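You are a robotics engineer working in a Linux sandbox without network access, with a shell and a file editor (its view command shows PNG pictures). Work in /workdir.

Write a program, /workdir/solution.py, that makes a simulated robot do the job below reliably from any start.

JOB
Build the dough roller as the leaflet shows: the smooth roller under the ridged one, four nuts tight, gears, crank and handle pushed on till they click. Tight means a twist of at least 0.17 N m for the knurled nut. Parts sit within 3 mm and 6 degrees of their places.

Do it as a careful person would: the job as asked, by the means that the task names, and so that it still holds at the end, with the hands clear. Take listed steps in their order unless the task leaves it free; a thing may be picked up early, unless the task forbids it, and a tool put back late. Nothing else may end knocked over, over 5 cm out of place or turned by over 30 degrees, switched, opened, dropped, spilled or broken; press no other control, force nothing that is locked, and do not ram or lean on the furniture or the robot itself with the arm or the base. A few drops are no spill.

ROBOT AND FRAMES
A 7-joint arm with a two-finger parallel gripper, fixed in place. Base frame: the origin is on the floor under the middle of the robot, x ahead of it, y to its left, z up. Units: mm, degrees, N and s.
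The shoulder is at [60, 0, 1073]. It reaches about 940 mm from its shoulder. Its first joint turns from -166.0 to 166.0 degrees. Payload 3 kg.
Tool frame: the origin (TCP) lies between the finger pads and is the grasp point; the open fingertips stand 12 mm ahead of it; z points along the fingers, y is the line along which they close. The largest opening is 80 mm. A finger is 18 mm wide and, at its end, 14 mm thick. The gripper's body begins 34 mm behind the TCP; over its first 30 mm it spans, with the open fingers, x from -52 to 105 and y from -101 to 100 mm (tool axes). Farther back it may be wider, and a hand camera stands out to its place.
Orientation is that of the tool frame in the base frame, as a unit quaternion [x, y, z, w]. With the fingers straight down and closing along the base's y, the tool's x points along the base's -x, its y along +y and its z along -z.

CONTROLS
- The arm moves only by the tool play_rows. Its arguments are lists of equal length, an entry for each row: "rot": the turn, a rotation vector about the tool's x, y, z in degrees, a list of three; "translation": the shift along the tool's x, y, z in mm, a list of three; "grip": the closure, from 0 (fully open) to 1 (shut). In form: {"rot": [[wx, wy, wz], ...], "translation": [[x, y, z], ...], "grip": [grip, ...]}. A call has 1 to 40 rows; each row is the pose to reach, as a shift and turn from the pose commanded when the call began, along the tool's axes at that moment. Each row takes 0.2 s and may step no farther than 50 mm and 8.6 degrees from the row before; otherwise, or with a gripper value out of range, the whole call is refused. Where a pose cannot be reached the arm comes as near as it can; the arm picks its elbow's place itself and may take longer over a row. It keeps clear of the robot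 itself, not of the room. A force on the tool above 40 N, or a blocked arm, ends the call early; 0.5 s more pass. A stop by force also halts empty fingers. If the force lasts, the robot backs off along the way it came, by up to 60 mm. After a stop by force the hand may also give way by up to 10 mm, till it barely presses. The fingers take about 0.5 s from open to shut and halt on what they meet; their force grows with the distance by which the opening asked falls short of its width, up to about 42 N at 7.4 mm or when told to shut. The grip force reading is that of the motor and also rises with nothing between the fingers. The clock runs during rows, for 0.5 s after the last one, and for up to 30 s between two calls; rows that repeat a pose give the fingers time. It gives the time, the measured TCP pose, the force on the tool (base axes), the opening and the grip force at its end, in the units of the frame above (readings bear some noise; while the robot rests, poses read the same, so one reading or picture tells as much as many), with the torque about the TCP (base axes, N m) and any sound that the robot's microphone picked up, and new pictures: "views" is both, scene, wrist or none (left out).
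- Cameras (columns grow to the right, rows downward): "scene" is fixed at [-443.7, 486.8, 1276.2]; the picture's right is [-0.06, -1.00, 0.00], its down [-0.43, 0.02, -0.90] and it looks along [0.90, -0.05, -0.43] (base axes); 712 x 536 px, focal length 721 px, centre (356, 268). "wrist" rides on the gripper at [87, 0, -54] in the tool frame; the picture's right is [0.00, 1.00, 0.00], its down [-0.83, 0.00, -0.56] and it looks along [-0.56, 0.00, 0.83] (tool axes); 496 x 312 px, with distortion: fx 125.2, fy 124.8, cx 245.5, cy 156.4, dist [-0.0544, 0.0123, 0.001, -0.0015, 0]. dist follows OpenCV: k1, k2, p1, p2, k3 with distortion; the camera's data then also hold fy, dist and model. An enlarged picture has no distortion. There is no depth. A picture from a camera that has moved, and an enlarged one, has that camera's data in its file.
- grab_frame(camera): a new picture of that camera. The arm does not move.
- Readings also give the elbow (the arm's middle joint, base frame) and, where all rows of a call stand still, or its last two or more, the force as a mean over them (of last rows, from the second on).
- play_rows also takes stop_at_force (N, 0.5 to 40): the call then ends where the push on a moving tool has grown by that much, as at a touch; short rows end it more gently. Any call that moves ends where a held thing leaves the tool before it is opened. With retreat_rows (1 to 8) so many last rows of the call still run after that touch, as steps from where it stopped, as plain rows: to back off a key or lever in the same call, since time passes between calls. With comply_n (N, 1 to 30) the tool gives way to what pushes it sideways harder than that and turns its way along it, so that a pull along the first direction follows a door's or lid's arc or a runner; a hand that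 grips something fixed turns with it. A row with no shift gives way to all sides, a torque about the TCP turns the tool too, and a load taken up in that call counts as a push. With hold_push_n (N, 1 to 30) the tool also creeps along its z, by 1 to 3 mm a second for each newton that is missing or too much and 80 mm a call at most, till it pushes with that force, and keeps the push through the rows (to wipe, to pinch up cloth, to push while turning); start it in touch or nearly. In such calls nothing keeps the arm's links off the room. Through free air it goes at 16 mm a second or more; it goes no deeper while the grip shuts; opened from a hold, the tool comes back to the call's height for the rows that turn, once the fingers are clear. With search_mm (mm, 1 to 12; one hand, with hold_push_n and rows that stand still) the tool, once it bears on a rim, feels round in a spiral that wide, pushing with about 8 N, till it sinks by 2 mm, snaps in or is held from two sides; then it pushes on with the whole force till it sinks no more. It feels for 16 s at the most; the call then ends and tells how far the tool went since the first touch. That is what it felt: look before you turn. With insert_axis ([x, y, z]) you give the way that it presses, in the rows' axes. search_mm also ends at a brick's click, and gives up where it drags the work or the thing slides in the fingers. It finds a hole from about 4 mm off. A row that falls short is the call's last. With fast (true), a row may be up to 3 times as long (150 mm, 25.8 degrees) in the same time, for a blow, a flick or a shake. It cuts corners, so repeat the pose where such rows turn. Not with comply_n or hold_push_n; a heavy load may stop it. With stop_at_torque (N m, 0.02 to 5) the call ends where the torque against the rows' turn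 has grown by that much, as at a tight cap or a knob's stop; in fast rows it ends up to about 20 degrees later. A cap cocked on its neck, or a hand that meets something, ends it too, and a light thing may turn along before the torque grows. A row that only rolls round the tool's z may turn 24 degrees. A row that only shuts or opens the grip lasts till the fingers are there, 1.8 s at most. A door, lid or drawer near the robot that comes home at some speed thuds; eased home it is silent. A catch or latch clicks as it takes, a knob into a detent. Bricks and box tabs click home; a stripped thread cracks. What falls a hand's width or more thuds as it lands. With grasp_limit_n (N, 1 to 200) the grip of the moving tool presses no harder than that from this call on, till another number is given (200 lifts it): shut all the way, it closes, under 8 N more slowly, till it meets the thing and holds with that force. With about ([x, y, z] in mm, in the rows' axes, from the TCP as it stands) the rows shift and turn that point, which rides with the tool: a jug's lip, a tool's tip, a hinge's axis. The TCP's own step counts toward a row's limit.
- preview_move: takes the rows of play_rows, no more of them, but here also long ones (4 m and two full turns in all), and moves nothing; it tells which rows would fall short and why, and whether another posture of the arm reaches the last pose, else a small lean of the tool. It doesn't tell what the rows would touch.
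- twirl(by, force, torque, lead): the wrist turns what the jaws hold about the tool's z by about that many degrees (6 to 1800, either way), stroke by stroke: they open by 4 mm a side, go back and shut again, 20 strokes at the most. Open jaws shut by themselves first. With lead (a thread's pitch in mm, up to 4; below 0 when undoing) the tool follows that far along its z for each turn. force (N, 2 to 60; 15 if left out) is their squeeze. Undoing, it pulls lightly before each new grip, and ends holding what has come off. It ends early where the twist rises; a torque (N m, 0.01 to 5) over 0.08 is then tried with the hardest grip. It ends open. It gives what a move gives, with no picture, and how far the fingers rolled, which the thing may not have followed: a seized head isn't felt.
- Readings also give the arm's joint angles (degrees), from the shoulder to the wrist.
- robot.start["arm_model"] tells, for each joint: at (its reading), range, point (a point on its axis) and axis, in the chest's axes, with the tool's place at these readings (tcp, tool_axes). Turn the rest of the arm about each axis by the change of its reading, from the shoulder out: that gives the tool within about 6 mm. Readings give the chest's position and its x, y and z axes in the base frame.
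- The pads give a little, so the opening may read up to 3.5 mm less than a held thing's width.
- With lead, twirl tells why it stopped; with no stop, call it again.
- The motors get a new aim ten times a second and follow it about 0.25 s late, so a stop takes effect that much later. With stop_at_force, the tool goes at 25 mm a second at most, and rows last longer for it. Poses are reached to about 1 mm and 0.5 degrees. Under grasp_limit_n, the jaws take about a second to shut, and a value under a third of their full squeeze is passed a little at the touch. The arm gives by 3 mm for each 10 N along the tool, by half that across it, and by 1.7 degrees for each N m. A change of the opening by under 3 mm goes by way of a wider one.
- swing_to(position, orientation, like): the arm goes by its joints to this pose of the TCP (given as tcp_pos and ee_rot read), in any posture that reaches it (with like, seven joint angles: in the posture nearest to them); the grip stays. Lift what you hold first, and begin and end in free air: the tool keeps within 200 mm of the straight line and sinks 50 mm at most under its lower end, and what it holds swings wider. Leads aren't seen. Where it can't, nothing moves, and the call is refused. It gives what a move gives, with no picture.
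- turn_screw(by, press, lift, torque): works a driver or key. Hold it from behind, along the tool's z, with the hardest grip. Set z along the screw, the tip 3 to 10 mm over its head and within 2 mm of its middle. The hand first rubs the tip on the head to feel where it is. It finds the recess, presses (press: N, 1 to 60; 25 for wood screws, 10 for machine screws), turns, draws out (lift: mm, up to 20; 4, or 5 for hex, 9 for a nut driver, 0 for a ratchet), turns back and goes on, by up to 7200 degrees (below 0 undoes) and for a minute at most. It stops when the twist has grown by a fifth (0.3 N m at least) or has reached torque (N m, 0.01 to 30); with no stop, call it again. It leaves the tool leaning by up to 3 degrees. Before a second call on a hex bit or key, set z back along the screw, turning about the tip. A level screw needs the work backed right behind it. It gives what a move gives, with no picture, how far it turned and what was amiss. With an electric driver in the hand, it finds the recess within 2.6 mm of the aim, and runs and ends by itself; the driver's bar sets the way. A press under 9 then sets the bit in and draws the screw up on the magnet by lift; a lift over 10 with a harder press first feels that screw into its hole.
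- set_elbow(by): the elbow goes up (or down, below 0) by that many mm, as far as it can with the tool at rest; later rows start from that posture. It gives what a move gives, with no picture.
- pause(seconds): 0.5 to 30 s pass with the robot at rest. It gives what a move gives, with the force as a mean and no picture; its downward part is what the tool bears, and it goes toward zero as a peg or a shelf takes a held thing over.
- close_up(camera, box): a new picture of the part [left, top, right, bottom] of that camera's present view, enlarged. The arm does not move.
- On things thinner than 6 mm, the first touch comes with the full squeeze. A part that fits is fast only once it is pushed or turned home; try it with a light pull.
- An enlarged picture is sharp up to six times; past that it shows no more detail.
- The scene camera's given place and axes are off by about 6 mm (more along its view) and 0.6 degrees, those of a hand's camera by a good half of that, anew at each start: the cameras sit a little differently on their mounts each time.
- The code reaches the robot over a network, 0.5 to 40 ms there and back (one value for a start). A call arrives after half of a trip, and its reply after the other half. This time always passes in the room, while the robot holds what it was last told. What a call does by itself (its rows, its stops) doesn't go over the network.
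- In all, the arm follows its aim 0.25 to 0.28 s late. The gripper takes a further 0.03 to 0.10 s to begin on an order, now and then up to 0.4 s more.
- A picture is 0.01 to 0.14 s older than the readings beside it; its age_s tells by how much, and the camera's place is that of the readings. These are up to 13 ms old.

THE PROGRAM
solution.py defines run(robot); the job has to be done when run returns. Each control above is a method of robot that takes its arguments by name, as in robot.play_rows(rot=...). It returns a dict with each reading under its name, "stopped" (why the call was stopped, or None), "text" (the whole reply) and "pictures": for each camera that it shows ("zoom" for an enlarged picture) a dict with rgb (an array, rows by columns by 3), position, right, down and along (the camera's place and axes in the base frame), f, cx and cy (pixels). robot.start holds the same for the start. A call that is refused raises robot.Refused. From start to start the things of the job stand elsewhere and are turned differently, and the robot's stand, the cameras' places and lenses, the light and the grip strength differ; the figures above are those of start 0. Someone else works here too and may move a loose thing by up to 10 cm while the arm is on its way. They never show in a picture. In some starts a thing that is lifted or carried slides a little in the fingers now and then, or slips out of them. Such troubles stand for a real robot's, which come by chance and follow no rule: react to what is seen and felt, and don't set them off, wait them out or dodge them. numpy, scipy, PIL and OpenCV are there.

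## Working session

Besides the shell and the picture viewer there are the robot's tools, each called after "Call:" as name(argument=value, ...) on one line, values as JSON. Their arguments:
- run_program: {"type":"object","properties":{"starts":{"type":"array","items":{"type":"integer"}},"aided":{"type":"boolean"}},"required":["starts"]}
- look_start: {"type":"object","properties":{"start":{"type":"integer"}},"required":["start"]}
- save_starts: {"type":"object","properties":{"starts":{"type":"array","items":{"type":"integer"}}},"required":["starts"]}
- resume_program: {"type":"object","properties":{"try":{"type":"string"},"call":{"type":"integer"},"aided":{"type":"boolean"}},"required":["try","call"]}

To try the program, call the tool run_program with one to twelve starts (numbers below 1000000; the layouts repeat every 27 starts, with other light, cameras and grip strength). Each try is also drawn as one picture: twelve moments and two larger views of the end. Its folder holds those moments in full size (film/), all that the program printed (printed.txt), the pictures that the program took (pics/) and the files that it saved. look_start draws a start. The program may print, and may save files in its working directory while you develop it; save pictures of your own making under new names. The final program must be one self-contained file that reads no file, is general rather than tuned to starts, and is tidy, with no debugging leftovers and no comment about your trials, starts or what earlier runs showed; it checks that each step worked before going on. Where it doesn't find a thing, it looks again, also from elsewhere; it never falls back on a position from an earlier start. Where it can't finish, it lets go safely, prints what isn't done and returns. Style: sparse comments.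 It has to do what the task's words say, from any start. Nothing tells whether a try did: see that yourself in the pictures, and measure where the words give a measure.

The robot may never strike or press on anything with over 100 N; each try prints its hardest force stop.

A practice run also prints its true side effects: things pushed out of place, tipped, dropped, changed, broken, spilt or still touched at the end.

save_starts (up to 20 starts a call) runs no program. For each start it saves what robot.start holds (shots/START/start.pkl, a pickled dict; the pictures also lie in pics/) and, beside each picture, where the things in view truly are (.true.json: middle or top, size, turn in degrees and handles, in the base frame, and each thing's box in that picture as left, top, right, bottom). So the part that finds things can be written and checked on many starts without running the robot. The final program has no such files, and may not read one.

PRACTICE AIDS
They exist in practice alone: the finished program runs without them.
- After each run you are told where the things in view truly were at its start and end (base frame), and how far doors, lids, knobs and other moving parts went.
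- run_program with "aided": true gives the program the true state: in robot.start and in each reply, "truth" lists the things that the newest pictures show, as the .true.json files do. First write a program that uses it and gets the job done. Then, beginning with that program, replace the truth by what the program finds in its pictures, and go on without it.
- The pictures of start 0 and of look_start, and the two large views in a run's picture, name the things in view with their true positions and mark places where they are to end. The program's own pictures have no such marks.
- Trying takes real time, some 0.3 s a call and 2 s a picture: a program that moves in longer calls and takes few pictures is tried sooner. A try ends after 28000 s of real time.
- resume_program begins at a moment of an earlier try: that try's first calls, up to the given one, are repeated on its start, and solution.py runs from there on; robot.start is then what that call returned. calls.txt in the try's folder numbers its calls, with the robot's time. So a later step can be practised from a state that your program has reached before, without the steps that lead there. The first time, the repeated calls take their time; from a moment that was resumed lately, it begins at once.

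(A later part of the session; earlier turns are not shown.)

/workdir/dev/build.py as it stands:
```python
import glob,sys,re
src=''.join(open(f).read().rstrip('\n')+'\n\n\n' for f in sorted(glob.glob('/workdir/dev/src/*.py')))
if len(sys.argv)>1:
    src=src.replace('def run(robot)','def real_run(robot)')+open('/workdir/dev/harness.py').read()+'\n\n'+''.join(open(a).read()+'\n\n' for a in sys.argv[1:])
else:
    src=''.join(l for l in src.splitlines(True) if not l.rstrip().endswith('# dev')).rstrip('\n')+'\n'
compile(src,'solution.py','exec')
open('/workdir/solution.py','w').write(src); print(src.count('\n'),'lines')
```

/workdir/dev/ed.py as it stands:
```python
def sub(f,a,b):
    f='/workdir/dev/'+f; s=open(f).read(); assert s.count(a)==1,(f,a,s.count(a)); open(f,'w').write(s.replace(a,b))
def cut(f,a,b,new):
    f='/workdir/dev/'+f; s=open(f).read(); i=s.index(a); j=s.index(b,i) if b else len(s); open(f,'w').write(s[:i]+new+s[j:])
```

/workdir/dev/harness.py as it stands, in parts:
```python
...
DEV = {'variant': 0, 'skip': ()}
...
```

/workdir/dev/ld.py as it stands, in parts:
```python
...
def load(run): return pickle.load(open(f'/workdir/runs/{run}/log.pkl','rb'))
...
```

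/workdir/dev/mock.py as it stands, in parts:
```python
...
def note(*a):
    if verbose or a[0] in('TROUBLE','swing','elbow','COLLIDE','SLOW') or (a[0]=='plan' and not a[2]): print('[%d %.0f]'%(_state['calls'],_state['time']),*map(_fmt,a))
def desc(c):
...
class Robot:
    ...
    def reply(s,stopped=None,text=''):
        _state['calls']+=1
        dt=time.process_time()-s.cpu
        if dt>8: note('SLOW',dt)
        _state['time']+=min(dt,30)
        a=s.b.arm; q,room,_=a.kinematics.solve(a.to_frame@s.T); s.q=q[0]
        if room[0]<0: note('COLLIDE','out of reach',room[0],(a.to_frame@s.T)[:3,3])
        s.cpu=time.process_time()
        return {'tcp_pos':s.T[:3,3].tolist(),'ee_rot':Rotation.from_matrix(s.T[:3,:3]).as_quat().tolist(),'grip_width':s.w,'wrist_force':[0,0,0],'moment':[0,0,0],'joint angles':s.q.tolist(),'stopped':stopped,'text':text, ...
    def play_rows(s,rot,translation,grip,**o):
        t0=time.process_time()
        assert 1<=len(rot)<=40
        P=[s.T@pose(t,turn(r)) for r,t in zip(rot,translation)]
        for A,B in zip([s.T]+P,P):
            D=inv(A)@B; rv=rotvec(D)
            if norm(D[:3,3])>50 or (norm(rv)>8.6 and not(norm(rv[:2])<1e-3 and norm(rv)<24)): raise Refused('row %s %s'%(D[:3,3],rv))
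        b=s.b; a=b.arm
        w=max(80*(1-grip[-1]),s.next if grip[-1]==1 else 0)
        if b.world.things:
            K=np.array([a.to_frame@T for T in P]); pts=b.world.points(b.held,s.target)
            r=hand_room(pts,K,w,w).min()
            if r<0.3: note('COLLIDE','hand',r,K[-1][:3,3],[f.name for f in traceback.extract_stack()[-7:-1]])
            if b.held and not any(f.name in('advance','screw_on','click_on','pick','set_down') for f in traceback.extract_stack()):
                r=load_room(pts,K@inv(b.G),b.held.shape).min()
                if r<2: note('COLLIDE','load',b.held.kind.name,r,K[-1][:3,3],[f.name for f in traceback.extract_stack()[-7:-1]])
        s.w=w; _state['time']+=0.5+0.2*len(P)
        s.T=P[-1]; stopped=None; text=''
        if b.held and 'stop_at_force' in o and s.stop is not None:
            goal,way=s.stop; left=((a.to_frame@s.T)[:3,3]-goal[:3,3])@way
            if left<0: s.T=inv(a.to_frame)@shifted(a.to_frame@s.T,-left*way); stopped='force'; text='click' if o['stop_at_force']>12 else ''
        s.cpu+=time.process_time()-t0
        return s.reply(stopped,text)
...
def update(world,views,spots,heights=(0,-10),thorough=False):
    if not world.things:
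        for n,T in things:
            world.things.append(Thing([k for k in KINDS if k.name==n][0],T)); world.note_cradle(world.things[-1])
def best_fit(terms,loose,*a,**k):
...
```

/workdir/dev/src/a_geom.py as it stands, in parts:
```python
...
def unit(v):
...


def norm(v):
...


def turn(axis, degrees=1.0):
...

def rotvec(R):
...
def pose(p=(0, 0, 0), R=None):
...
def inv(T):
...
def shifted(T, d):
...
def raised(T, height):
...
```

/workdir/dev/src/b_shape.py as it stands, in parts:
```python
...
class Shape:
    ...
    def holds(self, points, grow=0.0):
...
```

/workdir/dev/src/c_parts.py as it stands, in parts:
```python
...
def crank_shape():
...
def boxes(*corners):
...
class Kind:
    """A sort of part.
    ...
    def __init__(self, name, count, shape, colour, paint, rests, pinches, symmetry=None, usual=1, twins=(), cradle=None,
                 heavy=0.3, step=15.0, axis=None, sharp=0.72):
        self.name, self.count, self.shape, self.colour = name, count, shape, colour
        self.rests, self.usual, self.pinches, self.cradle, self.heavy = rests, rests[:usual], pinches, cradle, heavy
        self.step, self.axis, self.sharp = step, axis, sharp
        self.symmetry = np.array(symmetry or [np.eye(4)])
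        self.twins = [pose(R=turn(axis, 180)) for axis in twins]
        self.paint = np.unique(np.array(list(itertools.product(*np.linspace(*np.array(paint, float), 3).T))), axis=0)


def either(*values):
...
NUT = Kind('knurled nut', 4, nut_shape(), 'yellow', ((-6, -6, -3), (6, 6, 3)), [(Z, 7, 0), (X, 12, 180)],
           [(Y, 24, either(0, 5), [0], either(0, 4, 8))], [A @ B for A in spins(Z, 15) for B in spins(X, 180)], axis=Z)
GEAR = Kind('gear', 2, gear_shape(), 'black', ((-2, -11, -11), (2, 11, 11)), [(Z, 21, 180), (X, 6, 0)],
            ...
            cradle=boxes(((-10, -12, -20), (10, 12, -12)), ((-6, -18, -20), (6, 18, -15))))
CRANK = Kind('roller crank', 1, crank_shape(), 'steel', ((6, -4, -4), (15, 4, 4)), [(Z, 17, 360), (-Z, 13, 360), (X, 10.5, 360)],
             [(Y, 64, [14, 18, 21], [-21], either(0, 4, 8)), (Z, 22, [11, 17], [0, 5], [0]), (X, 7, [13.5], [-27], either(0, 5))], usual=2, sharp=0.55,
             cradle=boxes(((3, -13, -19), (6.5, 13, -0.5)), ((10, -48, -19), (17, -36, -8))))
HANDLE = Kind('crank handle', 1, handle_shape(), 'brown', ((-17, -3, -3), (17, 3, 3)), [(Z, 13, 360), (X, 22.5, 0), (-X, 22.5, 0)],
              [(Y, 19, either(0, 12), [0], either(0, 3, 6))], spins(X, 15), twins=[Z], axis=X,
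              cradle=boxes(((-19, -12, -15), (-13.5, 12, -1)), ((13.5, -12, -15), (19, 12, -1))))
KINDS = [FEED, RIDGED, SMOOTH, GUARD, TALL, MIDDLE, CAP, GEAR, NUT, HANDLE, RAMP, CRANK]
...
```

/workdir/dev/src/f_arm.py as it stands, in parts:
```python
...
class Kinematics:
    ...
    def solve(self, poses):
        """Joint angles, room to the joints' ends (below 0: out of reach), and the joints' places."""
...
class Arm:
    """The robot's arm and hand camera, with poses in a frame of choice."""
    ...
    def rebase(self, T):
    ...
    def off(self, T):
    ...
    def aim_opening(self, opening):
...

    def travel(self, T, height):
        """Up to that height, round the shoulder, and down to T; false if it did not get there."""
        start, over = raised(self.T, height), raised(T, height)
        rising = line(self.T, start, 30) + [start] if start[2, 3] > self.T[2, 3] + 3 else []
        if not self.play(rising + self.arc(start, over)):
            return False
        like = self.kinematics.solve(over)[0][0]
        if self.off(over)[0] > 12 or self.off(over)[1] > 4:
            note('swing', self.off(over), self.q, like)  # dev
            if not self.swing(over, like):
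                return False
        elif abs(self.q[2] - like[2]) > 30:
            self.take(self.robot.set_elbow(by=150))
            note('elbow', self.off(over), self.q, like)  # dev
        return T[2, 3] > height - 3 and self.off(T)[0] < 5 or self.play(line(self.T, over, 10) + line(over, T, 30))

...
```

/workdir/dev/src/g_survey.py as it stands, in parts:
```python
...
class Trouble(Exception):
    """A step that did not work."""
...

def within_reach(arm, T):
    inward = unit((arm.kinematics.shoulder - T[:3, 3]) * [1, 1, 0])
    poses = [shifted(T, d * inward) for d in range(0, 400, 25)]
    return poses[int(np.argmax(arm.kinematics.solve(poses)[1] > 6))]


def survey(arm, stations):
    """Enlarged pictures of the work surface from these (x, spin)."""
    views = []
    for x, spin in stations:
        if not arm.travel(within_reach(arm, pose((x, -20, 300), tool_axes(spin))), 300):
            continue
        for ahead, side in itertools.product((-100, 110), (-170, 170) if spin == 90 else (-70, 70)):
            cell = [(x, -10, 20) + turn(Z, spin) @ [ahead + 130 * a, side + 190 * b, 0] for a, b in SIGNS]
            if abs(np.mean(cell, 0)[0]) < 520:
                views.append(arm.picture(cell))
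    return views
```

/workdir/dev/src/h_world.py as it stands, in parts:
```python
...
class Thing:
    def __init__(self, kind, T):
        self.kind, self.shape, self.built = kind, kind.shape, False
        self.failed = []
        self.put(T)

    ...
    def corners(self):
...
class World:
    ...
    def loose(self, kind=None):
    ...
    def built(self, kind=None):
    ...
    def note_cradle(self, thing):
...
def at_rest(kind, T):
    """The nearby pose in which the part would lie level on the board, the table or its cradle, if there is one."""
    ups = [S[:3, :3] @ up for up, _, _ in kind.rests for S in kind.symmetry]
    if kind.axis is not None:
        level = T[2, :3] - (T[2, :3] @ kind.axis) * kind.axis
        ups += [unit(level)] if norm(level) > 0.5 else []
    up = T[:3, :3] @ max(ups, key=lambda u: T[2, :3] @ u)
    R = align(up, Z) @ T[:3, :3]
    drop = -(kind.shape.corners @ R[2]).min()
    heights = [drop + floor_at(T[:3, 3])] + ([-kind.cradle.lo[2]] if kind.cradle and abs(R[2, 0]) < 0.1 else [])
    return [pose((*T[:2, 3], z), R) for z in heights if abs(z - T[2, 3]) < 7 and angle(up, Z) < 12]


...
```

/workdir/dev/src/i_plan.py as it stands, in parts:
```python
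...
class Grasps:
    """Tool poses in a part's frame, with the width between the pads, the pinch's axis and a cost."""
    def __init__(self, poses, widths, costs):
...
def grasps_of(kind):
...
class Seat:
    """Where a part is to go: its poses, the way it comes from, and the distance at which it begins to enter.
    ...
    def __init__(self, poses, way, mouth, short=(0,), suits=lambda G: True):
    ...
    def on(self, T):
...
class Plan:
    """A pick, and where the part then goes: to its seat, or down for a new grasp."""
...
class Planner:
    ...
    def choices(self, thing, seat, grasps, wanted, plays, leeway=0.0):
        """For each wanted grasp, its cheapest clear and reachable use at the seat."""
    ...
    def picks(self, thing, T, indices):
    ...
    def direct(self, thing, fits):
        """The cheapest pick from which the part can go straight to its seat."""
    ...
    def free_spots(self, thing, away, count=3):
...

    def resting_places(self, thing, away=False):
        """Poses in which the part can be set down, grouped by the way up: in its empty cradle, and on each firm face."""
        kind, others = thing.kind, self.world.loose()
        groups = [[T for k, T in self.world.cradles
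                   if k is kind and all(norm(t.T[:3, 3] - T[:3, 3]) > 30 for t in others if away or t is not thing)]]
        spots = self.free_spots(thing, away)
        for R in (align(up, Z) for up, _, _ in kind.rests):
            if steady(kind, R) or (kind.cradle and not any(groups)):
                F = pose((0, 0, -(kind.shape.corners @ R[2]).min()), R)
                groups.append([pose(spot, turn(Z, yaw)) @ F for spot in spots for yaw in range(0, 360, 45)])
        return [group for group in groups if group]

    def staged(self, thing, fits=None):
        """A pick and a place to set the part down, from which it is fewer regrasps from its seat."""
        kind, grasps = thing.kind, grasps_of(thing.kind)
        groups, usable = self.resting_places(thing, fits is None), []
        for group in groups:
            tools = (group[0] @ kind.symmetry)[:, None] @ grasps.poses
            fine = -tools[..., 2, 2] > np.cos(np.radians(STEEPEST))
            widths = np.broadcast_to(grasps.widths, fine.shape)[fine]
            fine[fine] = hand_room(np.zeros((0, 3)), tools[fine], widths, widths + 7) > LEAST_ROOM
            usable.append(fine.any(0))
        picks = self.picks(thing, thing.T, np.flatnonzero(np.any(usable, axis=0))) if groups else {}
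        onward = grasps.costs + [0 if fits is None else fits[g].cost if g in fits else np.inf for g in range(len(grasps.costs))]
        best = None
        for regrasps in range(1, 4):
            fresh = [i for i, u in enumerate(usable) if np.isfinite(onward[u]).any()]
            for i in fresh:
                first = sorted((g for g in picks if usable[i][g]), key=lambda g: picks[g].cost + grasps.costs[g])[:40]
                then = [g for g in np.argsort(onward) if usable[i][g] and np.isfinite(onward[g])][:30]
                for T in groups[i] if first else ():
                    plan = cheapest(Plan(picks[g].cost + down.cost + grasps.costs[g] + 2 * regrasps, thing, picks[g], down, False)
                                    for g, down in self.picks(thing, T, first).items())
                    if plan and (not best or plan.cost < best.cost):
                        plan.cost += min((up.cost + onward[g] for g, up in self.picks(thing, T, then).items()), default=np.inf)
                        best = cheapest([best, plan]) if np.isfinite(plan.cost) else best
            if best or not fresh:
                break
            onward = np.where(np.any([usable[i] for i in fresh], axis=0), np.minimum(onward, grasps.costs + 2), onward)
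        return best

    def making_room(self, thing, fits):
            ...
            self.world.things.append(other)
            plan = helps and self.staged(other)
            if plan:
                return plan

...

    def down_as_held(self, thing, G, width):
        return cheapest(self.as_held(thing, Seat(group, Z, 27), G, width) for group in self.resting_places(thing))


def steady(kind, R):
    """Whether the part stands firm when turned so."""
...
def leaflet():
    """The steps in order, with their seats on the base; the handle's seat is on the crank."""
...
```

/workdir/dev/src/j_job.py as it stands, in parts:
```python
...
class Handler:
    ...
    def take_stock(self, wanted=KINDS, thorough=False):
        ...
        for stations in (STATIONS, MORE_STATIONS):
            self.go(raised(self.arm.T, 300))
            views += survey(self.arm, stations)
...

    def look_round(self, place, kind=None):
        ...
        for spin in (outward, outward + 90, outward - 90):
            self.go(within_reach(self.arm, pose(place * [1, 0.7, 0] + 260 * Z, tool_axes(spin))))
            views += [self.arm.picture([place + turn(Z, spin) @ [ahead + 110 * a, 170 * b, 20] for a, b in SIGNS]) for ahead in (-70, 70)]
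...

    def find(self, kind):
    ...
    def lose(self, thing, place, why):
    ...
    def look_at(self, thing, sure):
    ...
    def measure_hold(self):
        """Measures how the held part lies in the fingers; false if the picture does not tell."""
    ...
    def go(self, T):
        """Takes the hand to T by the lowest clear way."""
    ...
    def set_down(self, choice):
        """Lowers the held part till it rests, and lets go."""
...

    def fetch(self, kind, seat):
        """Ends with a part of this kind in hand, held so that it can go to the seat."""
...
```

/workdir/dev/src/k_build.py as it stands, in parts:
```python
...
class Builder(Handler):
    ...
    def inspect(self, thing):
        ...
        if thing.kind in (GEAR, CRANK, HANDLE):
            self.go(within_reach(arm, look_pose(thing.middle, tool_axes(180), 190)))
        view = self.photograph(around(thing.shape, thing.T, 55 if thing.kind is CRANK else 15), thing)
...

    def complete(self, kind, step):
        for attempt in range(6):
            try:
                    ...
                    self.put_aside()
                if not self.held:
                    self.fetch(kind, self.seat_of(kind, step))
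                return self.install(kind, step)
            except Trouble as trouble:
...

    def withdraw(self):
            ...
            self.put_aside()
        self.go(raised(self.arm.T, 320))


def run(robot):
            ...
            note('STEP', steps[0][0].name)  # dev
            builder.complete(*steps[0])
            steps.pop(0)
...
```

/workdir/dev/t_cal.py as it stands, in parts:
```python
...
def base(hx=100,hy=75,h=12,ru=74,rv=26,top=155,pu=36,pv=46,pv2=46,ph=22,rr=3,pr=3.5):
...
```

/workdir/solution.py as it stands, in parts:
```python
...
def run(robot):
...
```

```bash
cd /workdir/dev; cat > /tmp/e.py <<'EOF'
import sys; sys.path.insert(0,'/workdir/dev')
from ed import *
sub('src/i_plan.py','''    def staged(self, thing, fits=None):''','''    def staged(self, thing, fits=None, away=False):''')
sub('src/i_plan.py',"self.resting_places(thing, fits is None), []","self.resting_places(thing, away), []")
sub('src/i_plan.py',"plan = helps and self.staged(other)","plan = helps and self.staged(other, away=True)")
sub('src/i_plan.py','''    def down_as_held(''','''    def renewed(self, plan):
        """The same plan for the part's newly measured pose, if it still holds."""
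        thing, old = plan.thing, plan.pick
        pick = self.choices(thing, Seat([thing.T], Z, 27), Grasps([old.G], [old.width], [0]), [True], (15, 7)).get(0)
        if pick and pick.cost < old.cost + 1 and norm(rotvec(inv(pick.tool) @ old.tool)) < 20:
            return Plan(plan.cost, thing, pick, plan.place, plan.final)

    def hemmed_in(self, steps):
        """Plans that move off the loose parts which the growing roller would put out of the fingers' reach."""
        world, later = self.world, World()
        later.base, later.things, later.cradles = world.base, world.built(), world.cradles
        planner = Planner(self.arm, later)
        for i, (kind, step) in enumerate(steps):
            seat = step.on(later.built(CRANK)[0].T if kind is HANDLE else world.base)
            for thing in world.loose(kind) if i and all(k is not kind for k, _ in steps[i + 1:]) else ():
                if not thing.free and norm((thing.middle - world.base[:3, 3])[:2]) < 260:
                    fits = planner.fits(thing, seat)
                    plan = planner.direct(thing, fits)
                    thing.free = bool(plan) and plan.pick.cost < 4
                    if not thing.free:
                        yield thing, fits
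            later.things.append(Thing(kind, seat.poses[0], True))

    def down_as_held(''')
sub('src/i_plan.py','"""Plans that move off the loose parts which the growing roller would put out of the fingers\' reach."""','"""The loose parts that the growing roller would put out of the fingers\' reach."""')
sub('src/h_world.py','''    def __init__(self, kind, T):
        self.kind, self.shape, self.built = kind, kind.shape, False
        self.failed = []''','''    def __init__(self, kind, T, built=False):
        self.kind, self.shape, self.built = kind, kind.shape, built
        self.failed, self.free = [], False''')
cut('src/j_job.py','    def fetch(self',None,'''    def approach(self, plan, sure=False):
        self.arm.aim_opening(plan.pick.opening)
        self.go(shifted(plan.pick.tool, 65 * Z))
        self.look_at(plan.thing, sure)

    def carry_out(self, plan):
        self.pick(plan.thing, plan.pick)
        self.measure_hold()
        if not plan.final:
            self.set_down(plan.place)

    def clear_site(self, steps):
        for thing, fits in self.planner.hemmed_in(steps):
            plan = self.planner.staged(thing, fits, away=True)
            note('hemmed', thing.kind.name, thing.T[:3, 3], bool(plan))  # dev
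            if plan:
                thing.free = True
                self.approach(plan)
                plan = self.planner.renewed(plan) or self.planner.staged(thing, fits, away=True)
            if plan:
                self.carry_out(plan)

    def fetch(self, kind, seat):
        """Ends with a part of this kind in hand, held so that it can go to the seat."""
        planner, fits, seen, sure = self.planner, None, None, False
        for _ in range(12):
            if not self.world.loose(kind) or kind in self.last_seen:
                self.find(kind)
                sure = True
            things = self.world.loose(kind)
            fits = fits or planner.fits(things[0], seat)
            plan = seen and (seen.thing.kind is kind and planner.direct(seen.thing, fits) or planner.renewed(seen)) or planner.plan(things, fits)
            if not plan:
                self.lose(things[0], things[0].middle, 'cannot be grasped as it seems to lie')
            note('plan', plan.thing.kind.name, plan.final, plan.pick.width, plan.pick.G[:3, 3], desc(plan.pick), desc(plan.place))  # dev
            if not seen or seen.thing is not plan.thing or self.arm.off(shifted(plan.pick.tool, 65 * Z))[0] > 40:
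                self.approach(plan, sure)
                seen = plan
                continue
            self.carry_out(plan)
            if plan.final:
                return
            seen, sure = None, False
        raise Trouble('no grasp of the %s suits its place' % kind.name)
''')
sub('src/k_build.py','''    def complete(self, kind, step):
        for attempt in range(6):''','''    def complete(self, steps):
        """Does the first of these steps."""
        kind, step = steps[0]
        for attempt in range(6):''')
sub('src/k_build.py','''                if not self.held:
                    self.fetch(''','''                if not self.held:
                    self.clear_site(steps)
                    self.fetch(''')
sub('src/k_build.py','builder.complete(*steps[0])','builder.complete(steps)')
sub('mock.py',"a[0] in('TROUBLE',","a[0] in('hemmed','TROUBLE',")
sub('mock.py',"world.things.append(Thing([k for k in KINDS if k.name==n][0],T));","k=[k for k in KINDS if k.name==n][0]; T=(at_rest(k,T)+[T])[0] if abs(T[0,3])<420 and -190<T[1,3] else T\n            world.things.append(Thing(k,T));")
EOF
python /tmp/e.py
(timeout 500 python mock.py 007_start0 2>&1 | cut -c1-170 | head -20) & (timeout 500 python mock.py 007_start1 2>&1 | cut -c1-170 | head -20); wait
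```

```text
[17 12] plan outlet ramp False 44.00 [15.  0. -3.] c1.5 tilt2 lean(-0.0 +0.0) spin179 z11 op51 sh0 | c0.3 tilt0 lean(+0.0 +0.0) spin-0 z22 op59 sh0 |
[20 23] plan outlet ramp False 44.00 [15.  0. -3.] c1.5 tilt0 lean(+0.0 -0.0) spin179 z10 op51 sh0 | c0.3 tilt0 lean(+0.0 +0.0) spin-0 z22 op59 sh0 |
[301 595] TROUBLE the knurled nut cannot be grasped as it seems to lie
[348 643] TROUBLE the knurled nut was not found
[386 677] TROUBLE the knurled nut was not found
[424 711] TROUBLE the knurled nut was not found
[462 745] TROUBLE the knurled nut was not found
[500 780] TROUBLE the knurled nut was not found
Stopped: the knurled nut was not found. Not done: knurled nut, gear, gear, roller crank, crank handle.
007_start1 calls 501 time 781 real 40 built 14
[17 12] hemmed knurled nut [-32.15 123.79   7.  ] True
[18 15] SLOW 16.85
[28 48] COLLIDE hand -1.50 [-390. -145.   10.] (run complete clear_site carry_out set_down play)
[29 51] COLLIDE hand -1.50 [-390. -145.   10.] (complete clear_site carry_out set_down grip play)
[319 637] COLLIDE out of reach -25.90 [ 75.  27. 160.]
[320 639] COLLIDE out of reach -26.18 [ 75.  27. 163.]
[321 641] COLLIDE out of reach -25.90 [ 75.  27. 160.]
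[322 681] COLLIDE out of reach -25.53 [ 75.  27. 156.]
[323 682] COLLIDE out of reach -25.53 [ 75.  27. 156.]
[324 684] COLLIDE out of reach -30.06 [ 75.  27. 206.]
[341 721] COLLIDE hand -2.79 [95.   -4.24 75.24] (install g click_on shift move play)
[342 723] COLLIDE hand -2.79 [95.   -4.24 75.24] (install g click_on shift move play)
[365 770] COLLIDE hand -1.60 [ 95.   0. 116.] (install g click_on shift move play)
[366 772] COLLIDE hand -1.60 [ 95.   0. 116.] (install g click_on shift move play)
[373 782] plan roller crank False 64.00 [ 21. -21.   4.] c1.0 tilt15 lean(+0.3 +0.0) spin-179 z23 op79 sh0 | c1.0 tilt15 lean(+0.3 +0.0) spin-179 z23 op79 sh0 |
[376 791] plan roller crank False 64.00 [ 21. -21.   4.] c1.0 tilt15 lean(+0.3 +0.0) spin-179 z23 op79 sh0 | c1.0 tilt15 lean(+0.3 +0.0) spin-179 z23 op79 sh0 |
[386 806] plan roller crank False 64.00 [ 21. -21.   4.] c1.0 tilt15 lean(+0.3 +0.0) spin-179 z23 op79 sh0 | c1.0 tilt15 lean(+0.3 +0.0) spin-179 z23 op79 sh0 |
[388 807] plan roller crank False 64.00 [ 21. -21.   4.] c1.0 tilt15 lean(+0.3 +0.0) spin-179 z23 op79 sh0 | c1.0 tilt15 lean(+0.3 +0.0) spin-179 z23 op79 sh0 |
[398 823] plan roller crank False 64.00 [ 21. -21.   4.] c1.0 tilt15 lean(+0.3 +0.0) spin-179 z23 op79 sh0 | c1.0 tilt15 lean(+0.3 +0.0) spin-179 z23 op79 sh0 |
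[400 824] plan roller crank False 64.00 [ 21. -21.   4.] c1.0 tilt15 lean(+0.3 +0.0) spin-179 z23 op79 sh0 | c1.0 tilt15 lean(+0.3 +0.0) spin-179 z23 op79 sh0 |
```

```bash
cd /workdir/dev; cat > tw.py <<'EOF'
from lib import *
import pickle,time
def setup(run,upto):
    s=int(run.split('start')[-1])
    class R: pass
    R.start=pickle.load(open(f'/workdir/shots/{s}/start.pkl','rb'))
    d=pickle.load(open(f'/workdir/runs/{run}/survey.pkl','rb')); frame=d.get('kit',d.get('frame'))
    arm=Arm(R); arm.rebase(frame); w=World(); P=Planner(arm,w)
    for n,T in pickle.load(open(f'/tmp/things_{run}.pkl','rb')):
        k=[k for k in KINDS if k.name==n][0]; T=(at_rest(k,T)+[T])[0] if abs(T[0,3])<420 and -190<T[1,3] else T
        w.things.append(Thing(k,T)); w.note_cradle(w.things[-1])
    for k,s in leaflet()[:upto]:
        if k is not NUT: w.things.remove(w.loose(k)[0])
        w.things.append(Thing(k,s.poses[0],True))
    return arm,w,P
EOF
cat > t7.py <<'EOF'
from tw import *
arm,w,P=setup('007_start0',17)
for t in w.loose(NUT): w.things.remove(t)
c=w.loose(CRANK)[0]; print(c.T, [(k.name,T[:3,3]) for k,T in w.cradles])
g=grasps_of(CRANK); fits=P.fits(c,leaflet()[17][1]); p=P.picks(c,c.T,range(len(g.poses)))
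print(len(g.poses),len(fits),len(p))
for i,x in sorted(fits.items(),key=lambda a:a[1].cost)[:6]: print('fit',i,x.G[:3,3],x.G[:3,2],x.G[:3,1],round(x.cost,1),x.T[:3,1])
for i,x in sorted(p.items(),key=lambda a:a[1].cost)[:8]: print('pick',i,x.G[:3,3],x.G[:3,2],x.G[:3,1],round(x.cost,1))
arm,w,P=setup('007_start1',14)
print(arm.kinematics.shoulder)
for t in w.loose(): print(t.kind.name,t.T[:3,3],t.T[2,:3],len(P.picks(t,t.T,range(len(grasps_of(t.kind).poses)))))
EOF
python t7.py | cut -c1-250 | head -50
```

```text
[[  1.    -0.01  -0.   335.19]
 [  0.01   1.    -0.    10.27]
 [  0.     0.     1.    19.  ]
 [  0.     0.     0.     1.  ]] [('ridged roller', array([ 224.58, -159.77,   22.  ])), ('smooth roller', array([ -20.74, -159.65,   22.  ])), ('guard plate', array([-290.33,  -24.9 ,    7.  ])), ('gear', array([276.06, -57.81,  20.  ])), ('gear', ar
907 78 19
fit 44 [ 21. -21.   8.] [-0.26  0.   -0.97] [0. 1. 0.] 1.5 [0.   0.71 0.71]
fit 89 [ 21. -21.   8.] [-0.5   0.   -0.87] [-0. -1. -0.] 1.6 [0.   0.97 0.26]
fit 43 [ 21. -21.   4.] [-0.26  0.   -0.97] [0. 1. 0.] 1.6 [0.   0.71 0.71]
fit 74 [ 21. -21.   8.] [-0.5   0.   -0.87] [0. 1. 0.] 1.7 [0.   0.87 0.5 ]
fit 38 [ 18. -21.   4.] [-0.26  0.   -0.97] [0. 1. 0.] 1.7 [0.   0.71 0.71]
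fit 85 [ 21. -21.  -8.] [-0.5   0.   -0.87] [-0. -1. -0.] 1.7 [0.   0.87 0.5 ]
pick 653 [ 21. -21.   4.] [ 0.26  0.   -0.97] [0. 1. 0.] 1.0
pick 654 [ 21. -21.   8.] [ 0.26  0.   -0.97] [0. 1. 0.] 1.0
pick 652 [ 21. -21.   0.] [ 0.26  0.   -0.97] [0. 1. 0.] 1.1
pick 649 [ 18. -21.   8.] [ 0.26  0.   -0.97] [0. 1. 0.] 1.3
pick 669 [ 21. -21.   8.] [ 0.26  0.   -0.97] [-0. -1. -0.] 1.3
pick 668 [ 21. -21.   4.] [ 0.26  0.   -0.97] [-0. -1. -0.] 1.3
pick 621 [ 18. -21.   8.] [ 0.5   0.   -0.87] [0. 1. 0.] 1.3
pick 667 [ 21. -21.   0.] [ 0.26  0.   -0.97] [-0. -1. -0.] 1.4
[-108.32 -669.6   326.08]
gear [275.86  17.17  21.17] [0. 0. 1.] 115
gear [275.82 -58.61  21.16] [0. 0. 1.] 116
knurled nut [338.46  88.41   7.  ] [0. 0. 1.] 0
knurled nut [141.55 -87.37   7.  ] [0. 0. 1.] 3
knurled nut [ 434.46 -170.33    7.55] [-0.14  0.03  0.99] 18
knurled nut [165.76  54.54   7.  ] [0. 0. 1.] 3
crank handle [367.97 -93.86   9.5 ] [0. 0. 1.] 6
roller crank [335.05  10.01  19.  ] [-0. -0.  1.] 11
```

```bash
cd /workdir/dev; cat > /tmp/e.py <<'EOF'
import sys; sys.path.insert(0,'/workdir/dev')
from ed import *
sub('src/c_parts.py',"[(Y, 24, either(0, 5), [0], either(0, 4, 8))]","[(Y, 24, either(0, 5), [0], either(0, 4, 8, 11))]")
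sub('src/c_parts.py',"[(Z, 17, 360), (-Z, 13, 360), (X, 10.5, 360)]","[(Z, 17, 360), (-Z, 13, 360), (X, 10.5, 360)]")
sub('src/c_parts.py',"heavy=0.3, step=15.0, axis=None, sharp=0.72):","heavy=0.3, step=15.0, axis=None, sharp=0.72, lies=()):")
sub('src/c_parts.py',"self.step, self.axis, self.sharp = step, axis, sharp","self.step, self.axis, self.sharp, self.lies = step, axis, sharp, list(lies)")
sub('src/c_parts.py',"usual=2, sharp=0.55,\n","usual=2, sharp=0.55,\n             lies=[turn(X, -5.4) @ Z, turn(X, 5.4) @ -Z],\n")
sub('src/h_world.py',"ups = [S[:3, :3] @ up for up, _, _ in kind.rests for S in kind.symmetry]","ups = [S[:3, :3] @ up for up, _, _ in kind.rests for S in kind.symmetry] + kind.lies")
cut('src/i_plan.py','    def resting_places(','    def staged(','''    def resting_places(self, thing, away=False, held=False):
        """Poses in which the part can be set down, grouped by the way up: in an empty cradle, and on each firm face."""
        kind = thing.kind
        cradles = [T for k, T in self.world.cradles if k is kind and
                   all(norm(t.T[:3, 3] - T[:3, 3]) > (30 if away or t is not thing else -1 if held else 5) for t in self.world.loose())]
        ups = kind.lies or [up for up, _, _ in kind.rests if steady(kind, align(up, Z)) or kind.cradle and not cradles]
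        groups, spots = [cradles] if cradles else [], self.free_spots(thing, away)
        for R in (align(up, Z) for up in ups if spots):
            F = pose((0, 0, -(kind.shape.corners @ R[2]).min()), R)
            groups.append([pose(spot, turn(Z, yaw)) @ F for spot in spots for yaw in range(0, 360, 45)])
        return groups

''')
sub('src/i_plan.py',"for group in self.resting_places(thing))","for group in self.resting_places(thing, held=True))")
sub('mock.py',"T=(at_rest(k,T)+[T])[0]","T=([T]+at_rest(k,T))[-1]")
sub('mock.py',"if r<0.3: note(","if r<0.3 and 'stop_at_force' not in o and s.stop is None and traceback.extract_stack()[-4].name!='set_down': note(")
sub('mock.py',"[100,-100]}","[121-s.q[6],-100]}")
sub('tw.py',"T=(at_rest(k,T)+[T])[0]","T=([T]+at_rest(k,T))[-1]")
EOF
python /tmp/e.py
python - <<'EOF'
import sys; sys.path.insert(0,'/workdir/dev')
from lib import *
for up in CRANK.lies:
    R=align(up,Z); c=CRANK.shape.corners@R.T; print(c[c[:,2]<c[:,2].min()+.5])
EOF
grep -h "joints allow" -B2 /workdir/runs/013_start7/texts.txt | grep -v elbow | head -12
(timeout 500 python mock.py 007_start0 2>&1 | cut -c1-170 | head -14) & (timeout 500 python mock.py 007_start1 2>&1 | cut -c1-170 | head -14); wait
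```

```text
[[  0.     1.04 -10.95]
 [ 21.     1.04 -10.95]
 [ 10.   -52.2  -10.96]
 [ 17.   -52.2  -10.96]]
[[  0.    -1.04 -10.95]
 [ 21.    -1.04 -10.95]
 [ 10.    52.2  -10.96]
 [ 17.    52.2  -10.96]]
joint angles: [41.9, -3.7, -5.6, 151.9, 24.8, 36.8, 60.7]
joints allow a turn about the tool's z of: [50.0, -270.0]
--
joint angles: [42.4, 6.9, -3.9, 150.9, 34.0, 27.9, 52.4]
joints allow a turn about the tool's z of: [70.0, -260.0]
--
joint angles: [44.1, 14.7, -4.2, 148.7, 43.2, 23.5, 44.4]
joints allow a turn about the tool's z of: [80.0, -330.0]
--
joint angles: [42.6, 19.2, -2.1, 146.9, 47.2, 21.8, 40.7]
joints allow a turn about the tool's z of: [80.0, -330.0]
--
[17 12] plan outlet ramp False 44.00 [15.  0. -3.] c1.5 tilt2 lean(-0.0 +0.0) spin179 z11 op51 sh0 | c0.3 tilt0 lean(+0.0 +0.0) spin-0 z22 op59 sh0 |
[20 21] plan outlet ramp False 44.00 [15.  0. -3.] c1.5 tilt0 lean(+0.0 -0.0) spin179 z10 op51 sh0 | c0.3 tilt0 lean(+0.0 +0.0) spin-0 z22 op59 sh0 |
[301 591] plan knurled nut False 24.00 [ 5.  0. 11.] c2.4 tilt30 lean(+0.3 +0.4) spin-120 z18 op39 sh0 | c1.7 tilt30 lean(-0.4 +0.2) spin-30 z18 op39 sh0 |
[304 605] plan knurled nut False 24.00 [ 5.  0. 11.] c2.2 tilt30 lean(+0.3 +0.4) spin-120 z18 op39 sh0 | c1.7 tilt30 lean(-0.4 +0.2) spin-30 z18 op39 sh0 |
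[382 793] TROUBLE the roller crank cannot be grasped as it seems to lie
[392 812] COLLIDE out of reach -14.62 [343.29 -28.03 300.  ]
[429 846] TROUBLE the roller crank was not found
[467 880] TROUBLE the roller crank was not found
[505 914] TROUBLE the roller crank was not found
[543 948] TROUBLE the roller crank was not found
[581 982] TROUBLE the roller crank was not found
Stopped: the roller crank was not found. Not done: roller crank, crank handle.
007_start1 calls 582 time 983 real 55 built 17
[17 12] hemmed knurled nut [-32.15 123.79   7.  ] True
[18 15] SLOW 12.50
[370 768] TROUBLE the roller crank cannot be grasped as it seems to lie
[380 787] COLLIDE out of reach -19.24 [343.54 -27.79 300.  ]
[417 821] TROUBLE the roller crank was not found
[455 855] TROUBLE the roller crank was not found
[493 889] TROUBLE the roller crank was not found
[531 923] TROUBLE the roller crank was not found
[569 957] TROUBLE the roller crank was not found
Stopped: the roller crank was not found. Not done: roller crank, crank handle.
007_start0 calls 570 time 958 real 61 built 17
```

```bash
cd /workdir/dev; cat > /tmp/e.py <<'EOF'
import sys; sys.path.insert(0,'/workdir/dev')
from ed import *
cut('src/c_parts.py',"CRANK = Kind(","HANDLE = Kind(",'''CRANK = Kind('roller crank', 1, crank_shape(), 'steel', ((6, -4, -4), (15, 4, 4)), [(Z, 17, 360), (-Z, 13, 360), (X, 10.5, 360)],
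             [(Y, 64, [14, 18, 21], [-21], either(0, 4, 8)), (Z, 22, [11, 17], [0, 5], [0]), (X, 7, [13.5], [-27], either(0, 5))]
             + [(turn(X, -5.4 * s) @ Y, 64.3, [18, 21], [-20.5], [8 * s, 10 * s]) for s in (1, -1)],
             usual=2, sharp=0.55, lies=[turn(X, -5.4 * s) @ Z * s for s in (1, -1)],
             cradle=boxes(((3, -13, -19), (6.5, 13, -0.5)), ((10, -48, -19), (17, -36, -8))))
''')
cut('src/g_survey.py','def within_reach(','def survey(','')
sub('src/g_survey.py','within_reach(arm, pose((x, -20, 300)','arm.within_reach(pose((x, -20, 300)')
sub('src/j_job.py','within_reach(self.arm, pose(','self.arm.within_reach(pose(')
sub('src/k_build.py','within_reach(arm, look_pose','arm.within_reach(look_pose')
sub('src/f_arm.py','''    def travel(self, T, height):''','''    def within_reach(self, T, room=6.0, most=400):
        inward = unit((self.kinematics.shoulder - T[:3, 3]) * [1, 1, 0])
        poses = [shifted(T, d * inward) for d in np.linspace(0, most, 17)]
        return poses[int(np.argmax(self.kinematics.solve(poses)[1] > room))]

    def over(self, T, height):
        return T if T[2, 3] >= height else self.within_reach(raised(T, height), 1.0, 64)

    def travel(self, T, height):''')
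sub('src/f_arm.py',"start, over = raised(self.T, height), raised(T, height)","start, over = self.over(self.T, height), self.over(T, height)")
sub('src/j_job.py',"self.go(raised(self.arm.T, 300))","self.go(self.arm.over(self.arm.T, 300))")
sub('src/k_build.py',"self.go(raised(self.arm.T, 320))","self.go(self.arm.over(self.arm.T, 320))")
sub('mock.py',"if r<0.3 and","if r<0.3 and")
EOF
python /tmp/e.py
(for r in 007_start0 007_start5 008_start2 008_start6 008_start14; do timeout 250 python mock.py $r 2>&1 | cut -c1-150 | uniq -f2 | head -12; done > /tmp/m1.txt) & (for r in 007_start1 007_start8 008_start3 008_start9 008_start19; do timeout 250 python mock.py $r 2>&1 | cut -c1-150 | uniq -f2 | head -12; done > /tmp/m2.txt); wait; cat /tmp/m1.txt /tmp/m2.txt
```

```text
[17 12] hemmed knurled nut [-32.15 123.79   7.  ] True
[18 15] SLOW 15.18
[370 771] plan roller crank False 64.30 [ 21.  -20.5  10. ] c1.0 tilt16 lean(+0.3 -0.1) spin1 z29 op79 sh0 | c0.8 tilt15 lean(-0.3 -0.0) spin180 z19 o
[373 786] plan roller crank False 64.30 [ 21.  -20.5  10. ] c0.6 tilt16 lean(+0.3 -0.1) spin1 z29 op79 sh0 | c0.8 tilt15 lean(-0.3 -0.0) spin180 z19 o
007_start0 calls 431 time 898 real 68 built 19
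[265 494] plan knurled nut False 24.00 [ 0.  0. 11.] c0.9 tilt15 lean(+0.3 -0.0) spin-0 z18 op39 sh0 | c0.8 tilt15 lean(+0.2 -0.1) spin-15 z18 op39 sh
[266 498] SLOW 23.97
[268 524] plan knurled nut False 24.00 [ 0.  0. 11.] c0.8 tilt15 lean(+0.3 -0.0) spin-0 z18 op39 sh0 | c0.8 tilt15 lean(+0.2 -0.1) spin-15 z18 op39 sh
[297 605] plan knurled nut False 24.00 [ 5.  0. 11.] c1.5 tilt24 lean(+0.3 +0.3) spin-135 z19 op39 sh0 | c1.7 tilt30 lean(-0.5 +0.1) spin-15 z18 op39 
[300 621] plan knurled nut False 24.00 [ 5.  0. 11.] c1.7 tilt30 lean(+0.4 +0.4) spin-135 z18 op39 sh0 | c1.7 tilt30 lean(-0.5 +0.1) spin-15 z18 op39 
[378 804] plan roller crank False 64.30 [ 21.  -20.5  10. ] c0.7 tilt5 lean(+0.0 -0.1) spin-180 z29 op79 sh0 | c0.3 tilt0 lean(+0.0 +0.0) spin-180 z19
007_start5 calls 439 time 927 real 88 built 19
[17 15] plan middle block False 16.00 [0. 0. 0.] c0.1 tilt0 lean(-0.0 -0.0) spin144 z21 op31 sh0 | c0.0 tilt0 lean(+0.0 +0.0) spin90 z21 op31 sh0 |
[18 17] SLOW 11.84
[20 31] plan middle block False 16.00 [0. 0. 0.] c-0.0 tilt0 lean(-0.0 -0.0) spin144 z21 op31 sh0 | c0.0 tilt0 lean(+0.0 +0.0) spin90 z21 op31 sh0 |
[31 50] plan outlet ramp False 44.00 [-45.   0.  -3.] c3.1 tilt15 lean(-0.0 +0.3) spin-90 z22 op59 sh0 | c1.5 tilt15 lean(+0.2 -0.2) spin135 z22 op59 
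[34 59] plan outlet ramp False 44.00 [-45.   0.  -3.] c2.7 tilt15 lean(-0.0 +0.3) spin-90 z22 op59 sh0 | c1.5 tilt15 lean(+0.2 -0.2) spin135 z22 op59 
[314 626] TROUBLE the knurled nut cannot be grasped as it seems to lie
[342 656] COLLIDE out of reach -8.31 [-400.  -20.  300.]
[361 674] TROUBLE the knurled nut was not found
[380 691] COLLIDE out of reach -8.31 [-400.  -20.  300.]
[399 708] TROUBLE the knurled nut was not found
[418 725] COLLIDE out of reach -8.31 [-400.  -20.  300.]
[437 743] TROUBLE the knurled nut was not found
[17 12] hemmed knurled nut [-45.65 149.89   7.  ] True
[18 15] SLOW 25.05
[367 786] plan roller crank False 64.30 [ 21.  -20.5  10. ] c1.0 tilt16 lean(+0.3 -0.1) spin1 z29 op79 sh0 | c0.8 tilt15 lean(-0.3 -0.0) spin180 z19 o
[368 792] SLOW 8.62
[370 802] plan roller crank False 64.30 [ 21.  -20.5  10. ] c0.6 tilt16 lean(+0.3 -0.1) spin1 z29 op79 sh0 | c0.8 tilt15 lean(-0.3 -0.0) spin180 z19 o
008_start6 calls 428 time 914 real 93 built 19
[19 17] COLLIDE out of reach -34.69 [-400.  -20.  300.]
[149 198] TROUBLE the smooth roller was not found
[168 215] COLLIDE out of reach -34.69 [-400.  -20.  300.]
[187 232] TROUBLE the smooth roller was not found
[206 249] COLLIDE out of reach -34.69 [-400.  -20.  300.]
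[225 267] TROUBLE the smooth roller was not found
[244 284] COLLIDE out of reach -34.69 [-400.  -20.  300.]
[263 301] TROUBLE the smooth roller was not found
[282 318] COLLIDE out of reach -34.69 [-400.  -20.  300.]
[301 336] TROUBLE the smooth roller was not found
[320 353] COLLIDE out of reach -34.69 [-400.  -20.  300.]
[339 370] TROUBLE the smooth roller was not found
[17 12] plan outlet ramp False 44.00 [15.  0. -3.] c1.5 tilt2 lean(-0.0 +0.0) spin179 z11 op51 sh0 | c0.3 tilt0 lean(+0.0 +0.0) spin-0 z22 op59 sh0 |
[20 23] plan outlet ramp False 44.00 [15.  0. -3.] c1.5 tilt0 lean(+0.0 -0.0) spin179 z10 op51 sh0 | c0.3 tilt0 lean(+0.0 +0.0) spin-0 z22 op59 sh0 |
[301 596] plan knurled nut False 24.00 [ 5.  0. 11.] c2.4 tilt30 lean(+0.3 +0.4) spin-120 z18 op39 sh0 | c1.7 tilt30 lean(-0.4 +0.2) spin-30 z18 op39 
[304 611] plan knurled nut False 24.00 [ 5.  0. 11.] c2.2 tilt30 lean(+0.3 +0.4) spin-120 z18 op39 sh0 | c1.7 tilt30 lean(-0.4 +0.2) spin-30 z18 op39 
[382 800] plan roller crank False 64.30 [ 21.  -20.5  10. ] c1.0 tilt16 lean(+0.3 -0.1) spin1 z29 op79 sh0 | c0.8 tilt15 lean(-0.3 -0.0) spin180 z19 o
[385 815] plan roller crank False 64.30 [ 21.  -20.5  10. ] c0.6 tilt16 lean(+0.3 -0.1) spin1 z29 op79 sh0 | c0.8 tilt15 lean(-0.3 -0.0) spin180 z19 o
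007_start1 calls 443 time 927 real 67 built 19
007_start8 calls 401 time 820 real 51 built 19
[17 12] hemmed knurled nut [-77.15 118.41   7.  ] True
[18 15] SLOW 17.35
[31 52] plan outlet ramp False 44.00 [-45.   0.  -3.] c2.2 tilt30 lean(-0.1 +0.5) spin-78 z22 op59 sh0 | c2.1 tilt30 lean(+0.4 +0.4) spin-135 z22 op59
[34 64] plan outlet ramp False 44.00 [-45.   0.  -3.] c1.8 tilt30 lean(-0.1 +0.5) spin-78 z22 op59 sh0 | c2.1 tilt30 lean(+0.4 +0.4) spin-135 z22 op59
008_start3 calls 427 time 872 real 72 built 19
[17 15] plan outlet ramp False 44.00 [45.  0. -3.] c2.2 tilt0 lean(-0.0 -0.0) spin110 z22 op59 sh0 | c1.5 tilt0 lean(+0.0 +0.0) spin-0 z22 op59 sh0 |
[276 522] plan knurled nut False 24.00 [ 5.  0. 11.] c0.6 tilt4 lean(-0.1 +0.0) spin0 z5 op39 sh0 | c0.9 tilt15 lean(-0.3 +0.0) spin-0 z18 op39 sh0 |
[277 526] SLOW 13.74
[295 604] TROUBLE the knurled nut cannot be grasped as it seems to lie
[342 653] TROUBLE the knurled nut was not found
Stopped: the knurled nut was not found. Not done: knurled nut, gear, gear, roller crank, crank handle.
008_start9 calls 495 time 793 real 58 built 14
[17 14] hemmed cap block [-85.09 116.51  12.  ] True
[18 17] SLOW 11.75
[49 82] plan feed block False 76.00 [ 22. -12.   0.] c1.2 tilt29 lean(+0.3 +0.4) spin60 z23 op80 sh0 | c2.1 tilt60 lean(+0.6 -0.6) spin135 z77 op80 sh
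[52 92] plan feed block False 76.00 [ 22. -12.   0.] c1.0 tilt30 lean(+0.3 +0.4) spin60 z22 op80 sh0 | c2.1 tilt60 lean(+0.6 -0.6) spin135 z77 op80 sh
[63 113] plan feed block False 44.00 [ 0.  0. 28.] c2.8 tilt60 lean(-0.6 -0.6) spin45 z55 op59 sh0 | c0.6 tilt30 lean(-0.4 +0.4) spin135 z66 op59 sh0 
[66 123] plan feed block False 44.00 [ 0.  0. 28.] c2.6 tilt60 lean(-0.6 -0.6) spin45 z55 op59 sh0 | c0.6 tilt30 lean(-0.4 +0.4) spin135 z66 op59 sh0 
[283 512] plan knurled nut False 24.00 [ 5.  0. 11.] c0.5 tilt15 lean(+0.3 +0.0) spin0 z20 op39 sh0 | c0.1 tilt0 lean(+0.0 +0.0) spin-0 z18 op39 sh0 |
[284 516] SLOW 39.68
[286 548] plan knurled nut False 24.00 [ 5.  0. 11.] c0.5 tilt15 lean(+0.3 +0.0) spin0 z20 op39 sh0 | c0.1 tilt0 lean(+0.0 +0.0) spin-0 z18 op39 sh0 |
[315 629] plan knurled nut False 24.00 [ 0.  0. 11.] c0.5 tilt14 lean(+0.0 +0.2) spin59 z18 op39 sh0 | c0.8 tilt15 lean(+0.3 -0.0) spin-0 z18 op39 sh0
[316 632] SLOW 17.90
[338 721] TROUBLE the knurled nut cannot be grasped as it seems to lie
```

```bash
cd /workdir/dev; cat > x_run.py <<'EOF'
CONFIG = {7: (0, ()), 8: (1, (0, 1, 12, 13)), 1: (2, (0, 1, 12, 13, 14)), 0: (3, (12, 13)), 5: (0, (0, 1, 11, 12, 13, 14)),
          3: (2, (0, 1, 4, 7, 15, 16, 17, 18)), 6: (1, (12, 13, 14))}


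def configure(start):
    DEV['variant'], DEV['skip'] = CONFIG[start]
    complete = Builder.complete

    def go_on(self, steps):
        try:
            complete(self, steps)
        except Trouble as t:
            note('GIVEN UP', t)
    Builder.complete = go_on
EOF
sed -i 's/for attempt in range(6):/for attempt in range(3):/' src/k_build.py
python build.py x_run.py; free -m
```

```text
2140 lines
               total        used        free      shared  buff/cache   available
Mem:            3987         290        3677          13         237        3696
Swap:              0           0           0
```

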